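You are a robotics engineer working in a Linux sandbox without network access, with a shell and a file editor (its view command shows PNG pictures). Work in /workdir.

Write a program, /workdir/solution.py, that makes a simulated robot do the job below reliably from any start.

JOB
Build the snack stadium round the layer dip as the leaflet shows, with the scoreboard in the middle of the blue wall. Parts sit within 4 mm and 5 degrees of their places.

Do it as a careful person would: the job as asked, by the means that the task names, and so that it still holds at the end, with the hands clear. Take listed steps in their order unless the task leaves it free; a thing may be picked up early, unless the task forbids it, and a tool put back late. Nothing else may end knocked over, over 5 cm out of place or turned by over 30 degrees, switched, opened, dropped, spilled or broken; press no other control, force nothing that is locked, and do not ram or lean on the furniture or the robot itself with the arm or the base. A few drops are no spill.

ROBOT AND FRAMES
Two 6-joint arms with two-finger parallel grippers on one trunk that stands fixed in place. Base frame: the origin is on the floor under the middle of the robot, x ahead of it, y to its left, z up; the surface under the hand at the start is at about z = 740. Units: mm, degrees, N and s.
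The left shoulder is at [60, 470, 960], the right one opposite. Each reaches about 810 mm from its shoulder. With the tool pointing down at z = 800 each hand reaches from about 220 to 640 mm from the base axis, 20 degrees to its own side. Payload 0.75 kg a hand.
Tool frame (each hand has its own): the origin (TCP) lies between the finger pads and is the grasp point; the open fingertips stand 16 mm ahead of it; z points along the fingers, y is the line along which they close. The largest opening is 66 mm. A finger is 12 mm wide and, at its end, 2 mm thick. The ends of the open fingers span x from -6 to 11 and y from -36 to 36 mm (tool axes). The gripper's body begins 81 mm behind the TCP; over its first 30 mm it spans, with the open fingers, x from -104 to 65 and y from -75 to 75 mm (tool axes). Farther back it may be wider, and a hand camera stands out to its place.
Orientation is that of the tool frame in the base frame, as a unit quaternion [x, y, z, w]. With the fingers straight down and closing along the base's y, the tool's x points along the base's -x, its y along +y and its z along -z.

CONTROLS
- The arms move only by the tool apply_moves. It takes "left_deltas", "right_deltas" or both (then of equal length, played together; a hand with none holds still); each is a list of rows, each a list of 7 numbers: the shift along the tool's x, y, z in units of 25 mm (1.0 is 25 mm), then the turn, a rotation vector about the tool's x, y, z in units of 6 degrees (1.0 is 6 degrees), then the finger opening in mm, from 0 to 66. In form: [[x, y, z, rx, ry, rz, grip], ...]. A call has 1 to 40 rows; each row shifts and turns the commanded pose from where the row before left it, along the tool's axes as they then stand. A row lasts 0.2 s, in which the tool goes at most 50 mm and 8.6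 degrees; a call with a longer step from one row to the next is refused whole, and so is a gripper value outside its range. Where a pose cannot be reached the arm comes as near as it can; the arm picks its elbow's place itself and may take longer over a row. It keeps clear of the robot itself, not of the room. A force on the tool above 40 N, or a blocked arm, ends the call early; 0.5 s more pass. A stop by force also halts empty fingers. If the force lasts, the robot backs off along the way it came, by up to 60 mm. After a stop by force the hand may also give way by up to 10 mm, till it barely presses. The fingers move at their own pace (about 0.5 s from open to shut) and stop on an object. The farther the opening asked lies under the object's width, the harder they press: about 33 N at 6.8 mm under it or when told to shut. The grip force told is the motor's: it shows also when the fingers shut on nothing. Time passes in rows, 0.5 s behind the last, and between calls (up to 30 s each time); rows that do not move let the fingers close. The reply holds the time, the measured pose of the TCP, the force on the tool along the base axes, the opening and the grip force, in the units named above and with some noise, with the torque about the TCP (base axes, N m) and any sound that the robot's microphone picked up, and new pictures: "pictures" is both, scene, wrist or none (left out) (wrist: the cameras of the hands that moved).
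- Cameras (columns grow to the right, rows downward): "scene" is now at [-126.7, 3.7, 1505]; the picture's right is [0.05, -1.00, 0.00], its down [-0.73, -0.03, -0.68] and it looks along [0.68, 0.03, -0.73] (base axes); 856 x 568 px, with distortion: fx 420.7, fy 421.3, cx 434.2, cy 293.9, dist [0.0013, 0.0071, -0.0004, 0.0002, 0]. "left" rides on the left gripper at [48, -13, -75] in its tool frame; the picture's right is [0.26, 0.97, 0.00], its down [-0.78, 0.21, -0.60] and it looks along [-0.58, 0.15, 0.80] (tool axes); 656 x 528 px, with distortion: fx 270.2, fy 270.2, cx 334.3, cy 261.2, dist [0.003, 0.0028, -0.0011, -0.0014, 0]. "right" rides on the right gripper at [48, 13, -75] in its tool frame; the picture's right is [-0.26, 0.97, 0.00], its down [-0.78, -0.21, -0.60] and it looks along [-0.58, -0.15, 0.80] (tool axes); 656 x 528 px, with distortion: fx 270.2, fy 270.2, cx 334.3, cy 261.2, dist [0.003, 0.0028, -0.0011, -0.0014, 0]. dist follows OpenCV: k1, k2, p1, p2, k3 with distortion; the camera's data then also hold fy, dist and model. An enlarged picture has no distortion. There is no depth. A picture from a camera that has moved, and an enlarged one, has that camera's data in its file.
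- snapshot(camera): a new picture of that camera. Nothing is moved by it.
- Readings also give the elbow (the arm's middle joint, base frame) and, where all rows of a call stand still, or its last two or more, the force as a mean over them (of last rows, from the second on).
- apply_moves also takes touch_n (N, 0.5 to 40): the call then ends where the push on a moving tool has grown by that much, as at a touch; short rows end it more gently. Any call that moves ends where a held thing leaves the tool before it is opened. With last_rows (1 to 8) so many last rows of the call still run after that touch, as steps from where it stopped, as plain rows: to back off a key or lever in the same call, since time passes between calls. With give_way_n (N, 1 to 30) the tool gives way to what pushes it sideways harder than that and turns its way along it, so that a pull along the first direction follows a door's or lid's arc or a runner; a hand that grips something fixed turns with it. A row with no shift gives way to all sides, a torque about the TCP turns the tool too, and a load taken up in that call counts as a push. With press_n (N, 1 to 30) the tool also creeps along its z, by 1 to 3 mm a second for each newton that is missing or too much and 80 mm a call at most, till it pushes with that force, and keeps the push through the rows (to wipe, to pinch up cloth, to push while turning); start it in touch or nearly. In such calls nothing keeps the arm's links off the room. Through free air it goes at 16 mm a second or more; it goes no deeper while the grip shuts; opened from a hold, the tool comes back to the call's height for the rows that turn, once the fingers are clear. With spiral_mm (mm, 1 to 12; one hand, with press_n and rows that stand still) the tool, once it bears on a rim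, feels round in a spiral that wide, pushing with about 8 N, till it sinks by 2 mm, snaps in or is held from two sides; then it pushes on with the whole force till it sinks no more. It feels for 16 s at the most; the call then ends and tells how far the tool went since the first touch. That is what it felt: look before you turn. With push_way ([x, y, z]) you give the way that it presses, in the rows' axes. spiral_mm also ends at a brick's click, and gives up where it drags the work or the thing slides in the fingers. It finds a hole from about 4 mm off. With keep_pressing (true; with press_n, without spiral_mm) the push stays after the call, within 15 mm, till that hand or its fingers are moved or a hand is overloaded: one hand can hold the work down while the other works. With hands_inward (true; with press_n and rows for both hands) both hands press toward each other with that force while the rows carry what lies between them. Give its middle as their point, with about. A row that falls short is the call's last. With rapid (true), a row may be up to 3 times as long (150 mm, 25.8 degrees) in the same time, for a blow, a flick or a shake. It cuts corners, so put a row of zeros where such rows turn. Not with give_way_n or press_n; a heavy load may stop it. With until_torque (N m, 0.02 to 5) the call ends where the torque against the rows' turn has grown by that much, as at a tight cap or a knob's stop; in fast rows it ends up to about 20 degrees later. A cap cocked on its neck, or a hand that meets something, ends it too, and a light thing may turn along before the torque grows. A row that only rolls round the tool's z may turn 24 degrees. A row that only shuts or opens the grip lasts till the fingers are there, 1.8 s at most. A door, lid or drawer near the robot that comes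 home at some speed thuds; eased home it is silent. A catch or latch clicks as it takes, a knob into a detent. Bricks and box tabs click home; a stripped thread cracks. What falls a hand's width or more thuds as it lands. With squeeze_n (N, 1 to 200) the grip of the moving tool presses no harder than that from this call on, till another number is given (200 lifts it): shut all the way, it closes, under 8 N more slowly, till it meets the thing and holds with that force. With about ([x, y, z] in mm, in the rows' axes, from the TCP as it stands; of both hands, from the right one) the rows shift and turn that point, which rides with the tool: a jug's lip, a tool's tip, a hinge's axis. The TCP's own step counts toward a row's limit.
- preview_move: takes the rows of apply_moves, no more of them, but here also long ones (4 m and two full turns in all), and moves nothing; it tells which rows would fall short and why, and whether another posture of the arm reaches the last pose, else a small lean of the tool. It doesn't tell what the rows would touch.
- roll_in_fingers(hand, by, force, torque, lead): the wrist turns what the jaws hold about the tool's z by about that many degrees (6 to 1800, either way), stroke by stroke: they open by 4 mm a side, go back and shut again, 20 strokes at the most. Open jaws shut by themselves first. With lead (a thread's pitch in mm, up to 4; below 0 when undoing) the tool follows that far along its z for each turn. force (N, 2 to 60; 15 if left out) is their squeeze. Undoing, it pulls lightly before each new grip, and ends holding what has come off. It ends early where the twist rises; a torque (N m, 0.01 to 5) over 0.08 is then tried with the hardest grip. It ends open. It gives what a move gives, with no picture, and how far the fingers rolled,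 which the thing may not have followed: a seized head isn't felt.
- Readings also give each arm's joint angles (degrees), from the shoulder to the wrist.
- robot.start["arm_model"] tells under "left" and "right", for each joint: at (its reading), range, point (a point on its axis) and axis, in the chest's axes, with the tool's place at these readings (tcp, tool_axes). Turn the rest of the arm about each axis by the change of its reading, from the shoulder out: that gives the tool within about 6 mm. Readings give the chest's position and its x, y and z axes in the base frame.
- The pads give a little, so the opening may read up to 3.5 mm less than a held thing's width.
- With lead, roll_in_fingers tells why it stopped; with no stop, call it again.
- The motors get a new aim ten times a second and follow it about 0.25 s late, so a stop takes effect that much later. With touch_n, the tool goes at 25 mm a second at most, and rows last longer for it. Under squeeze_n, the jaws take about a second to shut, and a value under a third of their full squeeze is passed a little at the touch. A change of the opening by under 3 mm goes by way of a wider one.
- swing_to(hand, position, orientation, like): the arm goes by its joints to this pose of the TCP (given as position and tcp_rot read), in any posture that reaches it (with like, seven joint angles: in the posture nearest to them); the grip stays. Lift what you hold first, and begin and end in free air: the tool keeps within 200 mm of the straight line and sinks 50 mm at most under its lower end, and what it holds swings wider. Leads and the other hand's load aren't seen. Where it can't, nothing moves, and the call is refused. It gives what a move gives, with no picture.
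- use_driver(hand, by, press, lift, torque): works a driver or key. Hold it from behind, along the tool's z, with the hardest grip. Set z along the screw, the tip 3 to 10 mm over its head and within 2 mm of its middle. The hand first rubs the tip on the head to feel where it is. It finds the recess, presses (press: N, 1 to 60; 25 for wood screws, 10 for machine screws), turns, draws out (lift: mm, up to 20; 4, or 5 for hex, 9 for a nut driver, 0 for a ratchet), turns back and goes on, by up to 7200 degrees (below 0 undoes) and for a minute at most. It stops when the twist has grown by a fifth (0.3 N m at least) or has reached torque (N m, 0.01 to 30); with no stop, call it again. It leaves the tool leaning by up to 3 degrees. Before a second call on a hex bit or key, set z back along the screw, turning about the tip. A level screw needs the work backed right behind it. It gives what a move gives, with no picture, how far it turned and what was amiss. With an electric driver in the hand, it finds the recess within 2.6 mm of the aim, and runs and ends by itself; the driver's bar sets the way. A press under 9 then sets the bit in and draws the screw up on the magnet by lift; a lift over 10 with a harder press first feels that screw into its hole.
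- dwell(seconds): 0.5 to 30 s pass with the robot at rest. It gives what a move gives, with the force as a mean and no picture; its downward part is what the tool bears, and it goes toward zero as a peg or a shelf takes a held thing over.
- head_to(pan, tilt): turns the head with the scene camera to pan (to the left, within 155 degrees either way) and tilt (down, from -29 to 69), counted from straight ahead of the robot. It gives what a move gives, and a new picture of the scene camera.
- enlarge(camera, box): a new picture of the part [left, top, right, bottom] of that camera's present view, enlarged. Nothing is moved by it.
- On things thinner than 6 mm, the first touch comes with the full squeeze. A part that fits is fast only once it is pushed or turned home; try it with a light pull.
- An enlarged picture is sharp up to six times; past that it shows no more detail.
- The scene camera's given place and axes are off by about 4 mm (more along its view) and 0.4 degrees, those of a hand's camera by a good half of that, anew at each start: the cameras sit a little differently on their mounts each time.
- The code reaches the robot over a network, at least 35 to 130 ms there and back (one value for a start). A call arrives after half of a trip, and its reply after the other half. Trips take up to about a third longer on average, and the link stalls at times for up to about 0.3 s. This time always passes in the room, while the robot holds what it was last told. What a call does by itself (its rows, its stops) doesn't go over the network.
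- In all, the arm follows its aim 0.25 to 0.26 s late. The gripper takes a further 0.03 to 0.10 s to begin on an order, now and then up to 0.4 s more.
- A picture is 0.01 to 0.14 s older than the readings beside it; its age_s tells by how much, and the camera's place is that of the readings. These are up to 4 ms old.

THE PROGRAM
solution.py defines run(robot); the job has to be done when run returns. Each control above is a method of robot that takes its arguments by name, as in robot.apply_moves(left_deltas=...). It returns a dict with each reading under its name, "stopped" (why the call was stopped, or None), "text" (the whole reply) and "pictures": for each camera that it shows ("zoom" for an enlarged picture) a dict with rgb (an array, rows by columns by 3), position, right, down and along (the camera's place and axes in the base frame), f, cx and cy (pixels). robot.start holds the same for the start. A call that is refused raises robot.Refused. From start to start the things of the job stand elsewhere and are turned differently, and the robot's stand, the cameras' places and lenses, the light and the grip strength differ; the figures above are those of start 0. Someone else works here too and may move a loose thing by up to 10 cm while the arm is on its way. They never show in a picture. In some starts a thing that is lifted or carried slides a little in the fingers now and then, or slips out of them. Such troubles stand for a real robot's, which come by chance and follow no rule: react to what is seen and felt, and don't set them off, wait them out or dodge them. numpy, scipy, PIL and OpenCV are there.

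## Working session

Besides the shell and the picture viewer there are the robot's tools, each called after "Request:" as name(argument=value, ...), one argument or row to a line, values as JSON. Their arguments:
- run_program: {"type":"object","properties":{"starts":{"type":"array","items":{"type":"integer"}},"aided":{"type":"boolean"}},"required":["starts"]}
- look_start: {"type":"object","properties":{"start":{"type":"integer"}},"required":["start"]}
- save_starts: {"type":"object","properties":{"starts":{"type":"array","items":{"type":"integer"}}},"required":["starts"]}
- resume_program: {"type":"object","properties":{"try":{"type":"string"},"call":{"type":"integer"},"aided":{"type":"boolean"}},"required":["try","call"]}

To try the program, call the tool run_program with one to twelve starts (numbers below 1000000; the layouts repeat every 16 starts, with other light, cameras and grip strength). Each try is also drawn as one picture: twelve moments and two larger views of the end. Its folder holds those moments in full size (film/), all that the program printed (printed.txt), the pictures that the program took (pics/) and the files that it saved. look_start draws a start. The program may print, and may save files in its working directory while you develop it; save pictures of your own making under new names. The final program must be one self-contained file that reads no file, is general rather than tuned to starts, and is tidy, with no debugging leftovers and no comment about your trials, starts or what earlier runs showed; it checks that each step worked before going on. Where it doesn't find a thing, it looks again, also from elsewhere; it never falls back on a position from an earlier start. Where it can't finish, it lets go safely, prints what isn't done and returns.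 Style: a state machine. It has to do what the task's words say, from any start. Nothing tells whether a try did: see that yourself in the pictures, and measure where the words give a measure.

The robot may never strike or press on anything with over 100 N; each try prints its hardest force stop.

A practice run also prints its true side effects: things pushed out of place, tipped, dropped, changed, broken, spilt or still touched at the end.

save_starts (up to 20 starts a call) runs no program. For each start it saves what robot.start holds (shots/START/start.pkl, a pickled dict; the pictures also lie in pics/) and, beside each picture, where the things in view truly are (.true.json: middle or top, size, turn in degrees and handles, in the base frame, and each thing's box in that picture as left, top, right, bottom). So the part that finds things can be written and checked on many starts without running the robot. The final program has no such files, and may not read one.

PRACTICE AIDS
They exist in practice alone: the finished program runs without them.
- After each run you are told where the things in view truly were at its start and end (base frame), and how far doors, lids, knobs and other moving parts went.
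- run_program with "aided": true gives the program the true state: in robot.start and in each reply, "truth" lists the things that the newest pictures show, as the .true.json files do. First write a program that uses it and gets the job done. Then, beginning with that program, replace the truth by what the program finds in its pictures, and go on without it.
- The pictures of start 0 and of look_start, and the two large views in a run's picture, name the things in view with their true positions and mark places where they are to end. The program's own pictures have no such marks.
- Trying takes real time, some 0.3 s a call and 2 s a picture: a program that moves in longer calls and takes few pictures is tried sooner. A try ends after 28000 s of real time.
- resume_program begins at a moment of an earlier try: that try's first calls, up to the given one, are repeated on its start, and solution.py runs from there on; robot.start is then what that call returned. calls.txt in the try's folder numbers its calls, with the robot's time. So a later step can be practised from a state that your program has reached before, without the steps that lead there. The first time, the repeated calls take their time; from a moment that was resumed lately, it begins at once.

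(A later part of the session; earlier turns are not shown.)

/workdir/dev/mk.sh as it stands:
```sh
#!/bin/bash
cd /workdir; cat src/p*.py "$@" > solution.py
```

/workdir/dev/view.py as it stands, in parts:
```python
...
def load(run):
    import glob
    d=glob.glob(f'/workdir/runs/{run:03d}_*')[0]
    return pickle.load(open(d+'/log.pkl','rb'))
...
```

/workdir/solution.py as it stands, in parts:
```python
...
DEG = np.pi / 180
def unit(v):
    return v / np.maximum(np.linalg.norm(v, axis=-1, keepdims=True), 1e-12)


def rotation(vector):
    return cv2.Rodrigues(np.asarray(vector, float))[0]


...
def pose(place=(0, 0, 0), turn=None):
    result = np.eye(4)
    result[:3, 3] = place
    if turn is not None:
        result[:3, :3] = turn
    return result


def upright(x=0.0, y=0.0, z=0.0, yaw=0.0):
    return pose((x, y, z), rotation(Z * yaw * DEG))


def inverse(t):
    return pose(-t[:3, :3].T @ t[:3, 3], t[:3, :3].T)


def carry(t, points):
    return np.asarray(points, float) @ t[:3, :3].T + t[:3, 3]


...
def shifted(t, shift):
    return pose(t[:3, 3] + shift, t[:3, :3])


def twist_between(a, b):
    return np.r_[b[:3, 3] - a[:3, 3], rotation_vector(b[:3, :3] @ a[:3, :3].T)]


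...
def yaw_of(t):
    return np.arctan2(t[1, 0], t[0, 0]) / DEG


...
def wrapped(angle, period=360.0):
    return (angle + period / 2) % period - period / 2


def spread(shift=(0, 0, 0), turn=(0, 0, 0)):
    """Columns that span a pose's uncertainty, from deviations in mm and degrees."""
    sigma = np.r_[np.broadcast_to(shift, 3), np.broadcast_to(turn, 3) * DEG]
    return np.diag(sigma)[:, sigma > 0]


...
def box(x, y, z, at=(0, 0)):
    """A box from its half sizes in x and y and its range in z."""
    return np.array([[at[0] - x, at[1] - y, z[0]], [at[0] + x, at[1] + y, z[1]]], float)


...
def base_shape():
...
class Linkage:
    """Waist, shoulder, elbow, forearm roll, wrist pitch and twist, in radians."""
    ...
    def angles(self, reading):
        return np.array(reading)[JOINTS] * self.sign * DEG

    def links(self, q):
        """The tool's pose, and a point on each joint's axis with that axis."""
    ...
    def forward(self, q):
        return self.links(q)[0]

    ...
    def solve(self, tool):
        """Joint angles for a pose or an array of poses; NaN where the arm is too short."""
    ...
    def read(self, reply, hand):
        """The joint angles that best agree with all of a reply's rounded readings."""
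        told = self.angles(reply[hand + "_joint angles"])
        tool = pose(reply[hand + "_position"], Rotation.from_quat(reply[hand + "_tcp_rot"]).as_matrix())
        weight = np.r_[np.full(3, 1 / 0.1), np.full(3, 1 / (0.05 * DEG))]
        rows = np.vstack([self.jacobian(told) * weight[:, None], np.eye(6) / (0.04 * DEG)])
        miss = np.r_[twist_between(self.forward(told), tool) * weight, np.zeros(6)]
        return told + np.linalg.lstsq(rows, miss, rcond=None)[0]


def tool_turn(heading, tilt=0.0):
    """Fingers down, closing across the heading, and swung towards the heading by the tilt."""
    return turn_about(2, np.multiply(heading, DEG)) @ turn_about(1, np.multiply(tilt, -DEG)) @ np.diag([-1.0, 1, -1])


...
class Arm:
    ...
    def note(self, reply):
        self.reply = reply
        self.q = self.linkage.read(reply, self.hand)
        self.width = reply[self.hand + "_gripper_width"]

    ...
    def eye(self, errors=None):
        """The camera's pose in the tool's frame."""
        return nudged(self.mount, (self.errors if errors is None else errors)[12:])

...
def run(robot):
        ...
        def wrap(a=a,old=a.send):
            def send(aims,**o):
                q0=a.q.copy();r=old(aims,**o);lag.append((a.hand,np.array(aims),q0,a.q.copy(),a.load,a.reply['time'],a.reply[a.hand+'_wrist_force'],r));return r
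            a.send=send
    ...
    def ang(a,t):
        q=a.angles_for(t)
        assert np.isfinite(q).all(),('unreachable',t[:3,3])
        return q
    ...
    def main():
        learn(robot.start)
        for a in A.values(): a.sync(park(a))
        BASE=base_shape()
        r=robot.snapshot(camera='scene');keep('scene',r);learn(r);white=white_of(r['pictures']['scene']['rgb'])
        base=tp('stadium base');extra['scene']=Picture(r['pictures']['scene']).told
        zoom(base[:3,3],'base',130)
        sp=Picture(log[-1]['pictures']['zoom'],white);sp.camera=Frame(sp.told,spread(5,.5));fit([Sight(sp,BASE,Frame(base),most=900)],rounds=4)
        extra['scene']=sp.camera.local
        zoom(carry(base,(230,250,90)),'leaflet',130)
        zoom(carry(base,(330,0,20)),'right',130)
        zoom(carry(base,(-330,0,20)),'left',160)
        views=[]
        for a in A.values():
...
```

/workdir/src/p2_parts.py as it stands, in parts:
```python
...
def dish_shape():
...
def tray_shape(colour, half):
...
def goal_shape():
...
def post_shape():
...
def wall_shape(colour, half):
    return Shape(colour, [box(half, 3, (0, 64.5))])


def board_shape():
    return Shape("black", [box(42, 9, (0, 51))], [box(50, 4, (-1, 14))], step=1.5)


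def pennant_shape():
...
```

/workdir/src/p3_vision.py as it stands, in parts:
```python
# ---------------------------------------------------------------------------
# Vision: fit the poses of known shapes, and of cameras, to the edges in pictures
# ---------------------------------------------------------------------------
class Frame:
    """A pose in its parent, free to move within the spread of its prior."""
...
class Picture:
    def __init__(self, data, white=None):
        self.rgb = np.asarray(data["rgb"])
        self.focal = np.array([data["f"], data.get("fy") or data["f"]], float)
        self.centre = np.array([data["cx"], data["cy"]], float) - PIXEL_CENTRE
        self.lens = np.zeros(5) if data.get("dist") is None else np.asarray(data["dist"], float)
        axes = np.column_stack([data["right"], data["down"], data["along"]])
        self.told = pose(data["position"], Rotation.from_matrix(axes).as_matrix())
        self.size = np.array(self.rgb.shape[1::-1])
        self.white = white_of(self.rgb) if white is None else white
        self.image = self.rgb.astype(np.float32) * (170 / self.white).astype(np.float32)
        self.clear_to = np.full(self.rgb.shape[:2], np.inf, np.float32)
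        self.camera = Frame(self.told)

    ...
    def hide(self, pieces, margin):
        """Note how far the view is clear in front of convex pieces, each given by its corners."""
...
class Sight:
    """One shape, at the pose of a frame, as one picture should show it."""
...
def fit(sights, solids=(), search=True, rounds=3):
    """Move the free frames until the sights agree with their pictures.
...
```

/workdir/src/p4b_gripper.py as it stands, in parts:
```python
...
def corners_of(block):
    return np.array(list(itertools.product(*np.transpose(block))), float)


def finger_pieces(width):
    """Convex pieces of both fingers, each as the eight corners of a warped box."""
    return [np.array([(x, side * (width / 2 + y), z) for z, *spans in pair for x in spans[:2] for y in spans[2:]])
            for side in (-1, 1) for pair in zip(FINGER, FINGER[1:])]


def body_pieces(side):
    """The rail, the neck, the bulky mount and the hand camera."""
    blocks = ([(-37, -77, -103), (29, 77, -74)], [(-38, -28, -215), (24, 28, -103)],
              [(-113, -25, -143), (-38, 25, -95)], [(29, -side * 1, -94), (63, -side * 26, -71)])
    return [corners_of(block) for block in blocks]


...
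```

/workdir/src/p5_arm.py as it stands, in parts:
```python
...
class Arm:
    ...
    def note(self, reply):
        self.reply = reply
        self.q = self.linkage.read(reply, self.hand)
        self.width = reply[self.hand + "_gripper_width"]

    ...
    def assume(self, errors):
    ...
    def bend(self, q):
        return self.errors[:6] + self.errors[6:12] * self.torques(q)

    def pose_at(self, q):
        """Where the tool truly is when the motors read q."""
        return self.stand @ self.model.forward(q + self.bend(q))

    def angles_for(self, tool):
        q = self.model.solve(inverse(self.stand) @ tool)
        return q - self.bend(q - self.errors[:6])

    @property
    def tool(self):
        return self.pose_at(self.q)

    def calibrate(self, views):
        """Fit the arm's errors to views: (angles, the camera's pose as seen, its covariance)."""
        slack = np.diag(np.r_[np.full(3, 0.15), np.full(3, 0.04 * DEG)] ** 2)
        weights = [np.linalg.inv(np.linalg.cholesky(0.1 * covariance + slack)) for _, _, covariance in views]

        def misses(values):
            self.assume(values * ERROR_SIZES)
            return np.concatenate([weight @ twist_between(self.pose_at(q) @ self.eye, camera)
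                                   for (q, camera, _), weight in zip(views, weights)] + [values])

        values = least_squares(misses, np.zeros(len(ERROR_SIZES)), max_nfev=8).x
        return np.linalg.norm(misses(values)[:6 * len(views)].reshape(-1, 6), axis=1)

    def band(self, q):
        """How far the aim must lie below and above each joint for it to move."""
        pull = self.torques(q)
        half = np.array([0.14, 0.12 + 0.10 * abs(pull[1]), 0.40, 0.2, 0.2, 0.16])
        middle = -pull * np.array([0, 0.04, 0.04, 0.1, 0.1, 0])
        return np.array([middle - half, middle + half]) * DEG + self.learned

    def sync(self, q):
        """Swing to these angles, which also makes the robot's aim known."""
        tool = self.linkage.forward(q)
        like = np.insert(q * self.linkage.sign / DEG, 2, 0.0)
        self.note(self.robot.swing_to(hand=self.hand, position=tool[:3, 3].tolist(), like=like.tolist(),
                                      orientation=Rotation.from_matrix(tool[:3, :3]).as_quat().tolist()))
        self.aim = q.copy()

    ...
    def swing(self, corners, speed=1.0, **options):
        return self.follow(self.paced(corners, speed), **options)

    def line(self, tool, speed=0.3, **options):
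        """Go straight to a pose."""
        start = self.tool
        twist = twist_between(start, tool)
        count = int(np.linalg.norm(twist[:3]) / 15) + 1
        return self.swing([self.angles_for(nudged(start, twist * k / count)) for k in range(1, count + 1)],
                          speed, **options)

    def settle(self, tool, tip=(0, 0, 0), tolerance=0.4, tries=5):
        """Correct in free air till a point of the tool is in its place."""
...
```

```bash
cd /workdir; python3 - <<'E'
s=open('src/p5_arm.py').read()
s=s.replace('''    def calibrate(self, views):''','''    def pieces(self, q=None):
        """Convex pieces of the fingers, the hand and the two long links, in the world."""
        q = self.q if q is None else q
        tool, joints, axes = self.model.links(q + self.bend(q))
        pieces = [carry(tool, piece) for piece in finger_pieces(self.width) + body_pieces(self.side)]
        for a, b, half in ((joints[3], joints[2], 34), (joints[2], joints[1], 70)):
            along = unit(b - a)
            frame = pose(a, np.column_stack([np.cross(axes[1], along), axes[1], along]))
            pieces.append(carry(frame, corners_of(box(half, 45, (-25, np.linalg.norm(b - a) + 30)))))
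        return [carry(self.stand, piece) for piece in pieces]

    def calibrate(self, views):''')
open('src/p5_arm.py','w').write(s)
E
cat > src/p6_world.py <<'E'
# ---------------------------------------------------------------------------
# What is believed about the things on the table, and how looks correct it
# ---------------------------------------------------------------------------

TABLE = 740.0
HAND_DOUBT = spread(0.8, 0.15)


class Part:
    """A thing with its pose on the table, on another part or in a hand."""

    def __init__(self, name, shape, place=None, on=None):
        self.name, self.shape, self.place, self.on = name, shape, place, on

    @property
    def world(self):
        return self.place if self.on is None else self.on.world @ self.place

    def move_to(self, on):
        world, self.on = self.world, on
        self.place = world if on is None else inverse(on.world) @ world

    @property
    def corners(self):
        return carry(self.world, self.shape.corners)


class World:
    def __init__(self, robot):
        self.robot = robot
        self.arms = [Arm(robot, "left"), Arm(robot, "right")]
        self.parts = []
        self.overview = Picture(robot.start["pictures"]["scene"])

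    def scene_picture(self, points=None, margin=14):
        """The scene camera's picture, enlarged round some points if they are given."""
        if points is None:
            data = self.robot.snapshot(camera="scene")["pictures"]["scene"]
        else:
            size, pixels = self.overview.size, self.overview.pixels(points)
            half = size * np.clip((np.ptp(pixels, axis=0) / 2 + margin) / size, 1 / 12, 0.5).max()
            middle = np.clip((pixels.min(0) + pixels.max(0)) / 2, half, size - half)
            frame = np.rint(np.r_[middle - half, middle + half]).astype(int).tolist()
            data = self.robot.enlarge(camera="scene", box=frame)["pictures"]["zoom"]
        picture = Picture(data, self.overview.white)
        picture.camera = Frame(self.overview.camera.world)
        picture.hide([piece for arm in self.arms for piece in arm.pieces()], picture.focal[0] / 500)
        return picture

    def hand_picture(self, arm):
        arm.send([arm.aim], pictures="wrist")
        picture = Picture(arm.reply["pictures"][arm.hand], arm.white)
        picture.camera, picture.arm = Frame(arm.world @ arm.eye), arm
        picture.hide(arm.pieces()[:len(finger_pieces(0))], 3)
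        picture.hide([piece for other in self.arms if other is not arm for piece in other.pieces()], 5)
        return picture

    def look(self, pictures, doubts, anchors=(), rounds=3):
        """Correct the parts and hands that are in doubt; the anchors are trusted.

        Returns the share of each part's edges that the pictures bear out, and their number."""
        frames = {None: None}

        def frame_of(thing):
            if thing not in frames:
                place, on = (thing.world, None) if thing in self.arms else (thing.place, thing.on)
                frames[thing] = Frame(place, doubts.get(thing), frame_of(on))
            return frames[thing]

        for picture in pictures:
            if picture.arm is not None:
                picture.camera = Frame(picture.arm.eye, None, frame_of(picture.arm))
        shown = [part for part in dict.fromkeys([*doubts, *anchors]) if part not in self.arms]
        sights = [Sight(picture, part.shape, frame_of(part)) for part in shown for picture in pictures]
        fit(sights, [(part.shape, frame_of(part)) for part in self.parts if part.place is not None], rounds=rounds)
        for thing in doubts:
            if thing in self.arms:
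                thing.stand = frame_of(thing).world @ inverse(thing.world) @ thing.stand
            else:
                thing.place, thing.covariance = frame_of(thing).local, frame_of(thing).covariance
        self.sights = sights
        result = {}
        for part in shown:
            own = [s for s in sights if s.frame is frames[part]]
            count = sum(s.count for s in own)
            result[part] = (sum(s.agreement * s.count for s in own) / max(count, 1), count)
        return result


E
sed -i 's/        self.camera = Frame(self.told)$/        self.camera, self.arm = Frame(self.told), None/' src/p3_vision.py
sed -i 's/    def tool(self):/    def world(self):/; s/self\.tool\b/self.world/g' src/p5_arm.py
cat > dev/xlib.py <<'E'
import pickle,traceback
np.set_printoptions(precision=2,suppress=True,linewidth=200)
D6=np.array([1,1,1,57.3,57.3,57.3])
def drawn(pic,sights):
    im=pic.rgb.copy()
    for s in sights:
        if s.picture is pic and s.count:
            sup=getattr(s,'support',np.zeros(s.count))
            for p,w in zip(s.pixels,sup): cv2.circle(im,(int(p[0]*16),int(p[1]*16)),14,(0,255,0) if w>0.5 else (255,0,255),-1,cv2.LINE_AA,4)
    return im
class X_:
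    def __init__(s,robot):
        s.robot=robot;s.W=W=World(robot);s.L,s.R=W.arms;s.n=0;s.lag=[];s.looks=[]
        for a in W.arms:
            def wrap(a=a,old=a.send):
                def send(aims,**o):
                    q0=a.q.copy();r=old(aims,**o);s.lag.append((a.hand,np.array(aims),q0,a.q.copy(),a.load,a.reply['time'],a.reply[a.hand+'_wrist_force'],r));return r
                a.send=send
            wrap()
    def park(s,a): return a.linkage.solve(pose((330,640*a.side,1100),tool_turn(0)))
    def ang(s,a,t):
        q=a.angles_for(t);assert np.isfinite(q).all(),('unreachable',t[:3,3]);return q
    def high(s,a,t):
        t=t.copy();t[2,3]=max(t[2,3],990)
        for i in range(60):
            q=a.angles_for(t)
            if np.isfinite(q).all() and q[2]>35*DEG: return q
            t[:2,3]+=unit(a.linkage.shoulder[:2]-t[:2,3])*8
    def go(s,a,t): a.swing([s.high(a,a.world),s.high(a,t),s.ang(a,t)])
    def home(s,a): a.swing([s.high(a,a.world),s.park(a)])
    def grip(s,a,w): a.grip=w;a.send([a.aim]*3)
    def setup(s,hands):
        W=s.W
        for a in W.arms: a.sync(s.park(a))
        r=s.robot.snapshot(camera='scene');s.P=P={};W.overview=Picture(r['pictures']['scene'])
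        for t in r['truth']:
            n=t['name'];c=n.split()[0];T=upright(*t['centre'][:2],t['centre'][2]-t['size'][2]/2,t['yaw'])
            if 'base' in n: sh=base_shape();T[2,3]=740
            elif 'dish' in n: sh=dish_shape()
            elif 'tray' in n: sh=tray_shape(c,t['size'][0]/2);T[2,3]=740
            elif 'wall' in n: sh=wall_shape(c,t['size'][0]/2);T[2,3]=746
            elif 'corner' in n: sh=post_shape()
            elif 'goal' in n: sh=goal_shape();T[2,3]=745
            else: sh=pennant_shape();T=T@pose((-21.5,0,0));T[2,3]=744
            if ('dish' in n or 'tray' in n or 'goal' in n) and abs(wrapped(yaw_of(T)+90))>90: T=T@upright(yaw=180)
            if 'corner' in n: T=T@upright(yaw=-90*round(yaw_of(T)/90))
            p=Part(n,sh,T);W.parts.append(p);P.setdefault(n,[]).append(p)
        s.base=B=P['stadium base'][0]
        sp=W.scene_picture(B.corners);sp.camera=Frame(sp.told,spread(5,.5));fit([Sight(sp,B.shape,Frame(B.world),most=900)],[(p.shape,Frame(p.world)) for p in W.parts[1:] if p is not B],rounds=4)
        W.overview.camera=Frame(sp.camera.local);base=B.world
        for a in hands:
            views=[];aim=carry(base,(-a.side*60,0,21));az=np.degrees(np.arctan2(*(aim-a.linkage.shoulder)[1::-1]))
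            for hd,tilt,dist,u in ((0,0,200,120),(60,15,190,90),(-60,20,190,90),(0,35,220,0),(-115*a.side,-10,170,120),(90*a.side,0,170,140)):
                Rm=tool_turn(az+hd,tilt);lk=Rm@unit(np.array([-.2,0,1]));p=carry(base,(-a.side*u,-20,21))-lk*dist
                for i in range(40):
                    q=a.linkage.solve(pose(p,Rm))
                    if np.isfinite(q).all() and q[2]>35*DEG: break
                    p[:2]+=unit(a.linkage.shoulder[:2]-p[:2])*8
                a.swing([q]);pic=W.hand_picture(a);pic.camera=Frame(a.world@a.eye,spread(7,2.5))
                sg=Sight(pic,B.shape,Frame(base),most=400);fit([sg],rounds=4)
                if sg.agreement>.75: views.append((a.q.copy(),pic.camera.local,pic.camera.covariance))
            print('cal',a.hand,a.calibrate(views));a.swing([s.park(a)])
    def look(s,tag,a,part,doubt,extra={},scene=True,anchors=None,focus=None):
        W=s.W;ps=[W.hand_picture(a)];truth=a.reply.get('truth')
        if scene: ps.append(W.scene_picture(part.corners if focus is None else focus))
        p0=part.place;h0=a.world
        r=W.look(ps,{a:HAND_DOUBT,part:doubt,**extra},[s.base] if anchors is None else anchors)
        ims=[drawn(p,W.sights) for p in ps];im=np.hstack([i[:528] for i in ims]);s.n+=1
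        cv2.imwrite(f'L{s.n:03d}_{tag.replace(" ","_")}.jpg',im[...,::-1],[1,92])
        s.looks.append(dict(tag=tag,q={b.hand:b.q for b in W.arms},stand={b.hand:b.stand for b in W.arms},width={b.hand:b.width for b in W.arms},parts=[(p.name,p.world) for p in W.parts],truth=truth,pics=[(p.rgb,p.focal,p.centre,p.lens,p.camera.world,p.white) for p in ps]))
        print(f' L{s.n} {tag} t{a.reply["time"]:.0f} w{a.width}',[(round(v,2),n) for v,n in r.values()],'dpart',twist_between(p0,part.place)*D6,'dhand',twist_between(h0,a.world)[:3])
    def pick(s,a,p,G,opening,lift=60,doubt=spread((3,3,.3),(.3,.3,3))):
        a.assume(a.errors);a.grip=opening;s.go(a,shifted(p.world@G,Z*55));s.look('hover',a,p,doubt)
        g=p.world@G;a.line(shifted(g,Z*25));a.settle(shifted(g,Z*25),tolerance=.8,tries=2);a.line(g,.15)
        s.grip(a,0);p.move_to(a);p.place=pose((p.place[0,3],inverse(G)[1,3],p.place[2,3]),p.place[:3,:3])
        a.line(shifted(a.world,Z*lift),.2);s.look('lifted',a,p,spread(2,2))
    def err(s,p,goal): return twist_between(np.eye(4),inverse(goal)@p.world)*D6
    def spiral(s,a,press,width):
        way=(a.world[:3,:3].T@-Z).tolist();q0=a.q.copy();t0=a.reply['time']
        a.note(s.robot.apply_moves(**{a.hand+'_deltas':[[0,0,0,0,0,0,a.grip]]*3},press_n=press,spiral_mm=width,push_way=way,pictures='none'))
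        txt=a.reply['text'];print('   spiral',round(a.reply['time']-t0,1),'s',a.reply['stopped'],[l for l in txt.split('\n') if not l.startswith(('left_','right_','time','chest','head','truth'))][:4] if 1 else '','F',a.reply[a.hand+'_wrist_force'],'moved',twist_between(a.pose_at(q0),a.world)*D6)
        h=a.world;a.sync(a.q+a.band(a.q).mean(0));print('   sync moved',twist_between(h,a.world)*D6)
    def trials(s,a,p,goal,depth,offs,press=10,width=4,anchors=None,extra={},up=50,focus=None):
        a.assume(a.errors)
        for k,off in enumerate(offs):
            tgt=lambda h:goal()@upright(*off[:2],depth+h,*off[2:])@inverse(p.place)
            if k==0: s.go(a,tgt(up))
            a.line(tgt(12));s.look('high',a,p,spread(1.5,1.5),extra,anchors=anchors,focus=focus)
            a.line(tgt(3),.1);print('  trial',off,'err',s.err(p,goal()))
            s.spiral(a,press,width);print('   kin err',s.err(p,goal()));s.look('after',a,p,spread(2,3),extra,anchors=anchors,focus=focus);e=s.err(p,goal());print('   RESULT',e)
            if k==len(offs)-1 and e[2]<depth/2: return True
            a.line(shifted(a.world,Z*(depth-e[2]+12)),.15)
        return False
    def leave(s,a,p,opening,on,up=60):
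        p.move_to(on);s.grip(a,opening);a.line(shifted(a.world,Z*up));s.look('left',a,p,spread(1.5,1.5))
    def save(s): pickle.dump(dict(lag=s.lag,looks=s.looks,errors={a.hand:a.errors for a in s.W.arms},start=s.robot.start,extra=getattr(s,'extra',None)),open('log.pkl','wb'))
E
cat > dev/e6.py <<'E'
def run(robot):
    s=X_(robot);L,R=s.L,s.R
    key=[tuple(int(round(v)) for v in t['centre'][:2]) for t in robot.start['truth'] if t['name']=='stadium base']
    k2=[round(t['centre'][0]) for t in robot.start['truth'] if t['name']=='red stadium wall'];print(key,k2)
    def nearest(n,at): return min(s.P[n],key=lambda p:np.linalg.norm(p.world[:2,3]-at))
    def main():
        c=robot.start['head pan, tilt'];st={2.7:0,14.3:1,-7.3:2,-0.7:3,3.5:5,1.2:12,1.7:6,5.0:7}[c[0]]
        s.setup([R] if st in(3,2) else [L]);B=s.base;at=lambda *a:(lambda:B.world@upright(*a))
        if st==5:
            poses={L:pose((480,120,900),tool_turn(-60,20)),R:pose((470,-200,900),tool_turn(60,35))};out=[]
            for a in poses: s.go(a,poses[a])
            for step,n in ((.04,45),(-.04,85),(.04,85),(-.1,30),(.1,30)):
                for i in range(n):
                    rows={}
                    for a in poses:
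                        new=a.aim+step*DEG*np.array([.5,1,.7,.7,.7,.7]);rows[a.hand+'_deltas']=a.rows([new]);a.aim=new
                    r=robot.apply_moves(**rows,pictures='none')
                    for a in poses: a.note(r)
                    out.append([(a.aim.copy(),a.q.copy()) for a in poses])
            s.extra=np.array(out)
        if st==12:
            p=nearest('corner post',(416,530));s.pick(L,p,pose((0,0,42),tool_turn(0,20)),46)
            if s.trials(L,p,at(-163,-120,9,90),12,[(1.5,0),(0,1.5),(-1.5,0),(0,-1.5),(2,2),(0,0)],up=90): s.leave(L,p,40,B)
        if st==0:
            p=Part('board',board_shape(),upright(698.6,118.5,740,113.3-180));s.W.parts.append(p)
            s.pick(L,p,pose((-25,0,38),tool_turn(0,58)),40,lift=40);w=s.P['red stadium wall'][0]
            s.go(L,shifted(w.world@upright(0,0,51)@inverse(p.place),Z*50))
            ex={w:spread((2,2,.3),(1,.1,1))}
            if s.trials(L,p,lambda:w.world@upright(0,0,50.5),14,[(0,0),(0,1.5),(0,-1.5),(0,0,2),(0,0)],extra=ex,anchors=[]): s.leave(L,p,34,None)
        if st==7:
            p=s.P['goal post'][0];s.pick(L,p,pose((0,0,72),tool_turn(90,25)),30)
            if s.trials(L,p,at(-90,0,9),12,[(1.5,0),(0,1.5),(-1.5,0),(0,-1.5),(2,2),(0,0)]): s.leave(L,p,24,B)
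        if st==3:
            p=s.P['red snack tray'][0];s.pick(R,p,pose((20,0,30),tool_turn(180,25)),62)
            if s.trials(R,p,at(0,-84,9),12,[(2,0),(0,2),(-2,0),(0,-2),(0,0,1.2),(0,0)]): s.leave(R,p,56,B)
        if st==2:
            p=s.P['layer dip dish'][0];s.pick(R,p,pose((72.5,0,52),tool_turn(90,20)),26)
            if s.trials(R,p,at(0,0,9),12,[(2,0),(0,2),(-2,0),(0,-2),(0,0,1.5),(0,0)]): s.leave(R,p,20,B)
        if st in(1,6):
            a=nearest('corner post',(444,347) if st==1 else (352,408));b=nearest('corner post',(640,429) if st==1 else (384,599))
            s.pick(L,b,pose((0,0,45),tool_turn(0,25)),46,lift=100)
            assert s.trials(L,b,at(-163,120,9,0 if 0 else 90),12,[(0,0)],up=90) or s.trials(L,b,at(-163,120,9,90),12,[(0,0)]);s.leave(L,b,40,B)
            s.pick(L,a,pose((0,0,45),tool_turn(0,20)),44,lift=100)
            assert s.trials(L,a,at(-163,-120,9,90),12,[(0,0)],up=90) or s.trials(L,a,at(-163,-120,9,90),12,[(0,0)]);s.leave(L,a,40,B)
            if st==1:
                w=min(s.P['white stadium wall'],key=lambda p:p.world[1,3]);s.pick(L,w,pose((0,0,52),tool_turn(0,15)),22,lift=120,doubt=spread((3,3,.3),(1,.2,1)))
                ex={a:spread((.4,.4,0),(0,0,1.5)),b:spread((.4,.4,0),(0,0,1.5))}
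                if s.trials(L,w,at(-163,0,21+50,90),22,[(0,0),(0,1.8),(1.8,0),(-1.8,0),(0,0)],extra=ex,press=5,width=3): s.leave(L,w,20,B)
            else:
                p=s.P['orange pennant'][0];s.pick(L,p,pose((0,0,45),tool_turn(90,40)),24,lift=60,doubt=spread((3,3,.3),(2,2,6)))
                ex={b:spread((.4,.4,0),(0,0,1.5))}
                if s.trials(L,p,lambda:b.world@upright(0,0,79-15,-90),15,[(0,0),(0,1.2),(1.2,0),(-1.2,0),(0,0)],extra=ex,press=6,width=3,up=40): s.leave(L,p,20,B,up=30)
    try: main()
    except Exception: print(traceback.format_exc())
    s.save()
E
cd dev; ./mk.sh dev/xlib.py dev/e6.py; python3 -c "
import pickle
for k in (0,1,2,3,5,6,7,12): print(k,pickle.load(open(f'/workdir/shots/{k}/start.pkl','rb'))['head pan, tilt'])"; python3 -m pyflakes ../solution.py 2>&1 | head; python3 -c "exec(open('/workdir/solution.py').read())"
```

```text
0 [2.7, 47.2]
1 [14.3, 47.4]
2 [-7.3, 42.4]
3 [-0.7, 44.7]
5 [3.5, 54.4]
6 [1.7, 41.8]
7 [5.0, 59.4]
12 [1.2, 49.9]
python3.13: No module named pyflakes
```

```bash
cd /workdir/dev; cat > dry.py <<'E'
import sys,pickle,json,os,glob
import numpy as np
os.makedirs('/tmp/dry',exist_ok=True);os.chdir('/tmp/dry')
exec(open('/workdir/solution.py').read())
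class Dry:
    class Refused(Exception): pass
    def __init__(s,k):
        s.start=pickle.load(open(f'/workdir/shots/{k}/start.pkl','rb'))
        t=json.load(open(glob.glob(f'/workdir/shots/{k}/pics/*scene*.true.json')[0]));s.start['truth']=t if isinstance(t,list) else t['things']
        s.K={h:Linkage(s.start,h) for h in('left','right')};s.q={h:s.K[h].read(s.start,h) for h in s.K};s.w={h:66. for h in s.K};s.t=0
    def reply(s,pics=()):
        r=dict(s.start,stopped=None,time=s.t,pictures={p:s.start['pictures'][p if p!='zoom' else 'scene'] for p in pics})
        for h,k in s.K.items():
            T=k.forward(s.q[h]);r[h+'_position']=T[:3,3].tolist();r[h+'_tcp_rot']=Rotation.from_matrix(T[:3,:3]).as_quat().tolist()
            r[h+'_joint angles']=np.insert(s.q[h]*k.sign/DEG,2,0).tolist();r[h+'_gripper_width']=s.w[h]
        return r
    def swing_to(s,hand,position,orientation,like): s.q[hand]=s.K[hand].angles(like);s.t+=2;return s.reply()
    def apply_moves(s,pictures='none',left_deltas=None,right_deltas=None,**o):
        hs=[]
        for h,rows in(('left',left_deltas),('right',right_deltas)):
            if rows is None: continue
            assert 1<=len(rows)<=40;T=s.K[h].forward(s.q[h]);hs.append(h)
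            for r in rows: T=T@pose(np.array(r[:3])*25,rotation(np.array(r[3:6])*6*DEG));s.w[h]=r[6]
            s.q[h]=s.K[h].solve(T);s.t+=.5+.2*len(rows);assert np.isfinite(s.q[h]).all()
        return s.reply(hs if pictures=='wrist' else ())
    def snapshot(s,camera): return s.reply([camera])
    def enlarge(s,camera,box): return s.reply(['zoom'])
if os.environ.get('NOFIT','1')=='1':
    def fit(sights,*a,**k):
        for g in sights: g.agreement=1;g.count=0
for k in sys.argv[1:]:
    d=Dry(int(k));run(d);print('=== end',k,d.t)
E
python3 dry.py 0 1 2 3 5 6 7 12 2>&1 | grep -v "^ L\|^  *trial\|spiral\|sync moved\|kin err\|RESULT" | cut -c1-200
```

```text
[(480, -55)] [437]
cal left [0. 0. 0. 0. 0. 0.]
=== end 0 108.19999999999999
[(480, 45)] [458]
cal left [0. 0. 0. 0. 0. 0.]
Traceback (most recent call last):
  File "<string>", line 1156, in run
  File "<string>", line 1145, in main
AssertionError

=== end 1 80.8
[(484, -67)] [495]
cal right [0. 0. 0. 0. 0. 0.]
=== end 2 109.49999999999997
[(480, -22)] [499]
cal right [0. 0. 0. 0. 0. 0.]
=== end 3 110.89999999999998
[(480, -55)] [443]
cal left [0. 0. 0. 0. 0. 0.]
=== end 5 436.49999999999534
[(445, 32)] [522]
cal left [0. 0. 0. 0. 0. 0.]
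Traceback (most recent call last):
  File "<string>", line 1156, in run
  File "<string>", line 1145, in main
AssertionError

=== end 6 81.39999999999999
[(430, -5)] [436]
cal left [0. 0. 0. 0. 0. 0.]
=== end 7 109.29999999999998
[(493, -59)] [450]
cal left [0. 0. 0. 0. 0. 0.]
=== end 12 111.49999999999997
```

```bash
cd /workdir/dev; sed -i "s/            s.q\[h\]=s.K\[h\].solve(T);/            if 'press_n' in o: T=shifted(T,-Z*(15 if o['press_n']>6 else 20))\n            s.q[h]=s.K[h].solve(T);/" dry.py; python3 dry.py 1 6 2>&1 | grep -v "^ L\|^  *trial\|spiral\|sync moved\|kin err\|RESULT" | cut -c1-200
```

```text
[(480, 45)] [458]
cal left [0. 0. 0. 0. 0. 0.]
=== end 1 166.69999999999982
[(445, 32)] [522]
cal left [0. 0. 0. 0. 0. 0.]
=== end 6 165.49999999999983
```

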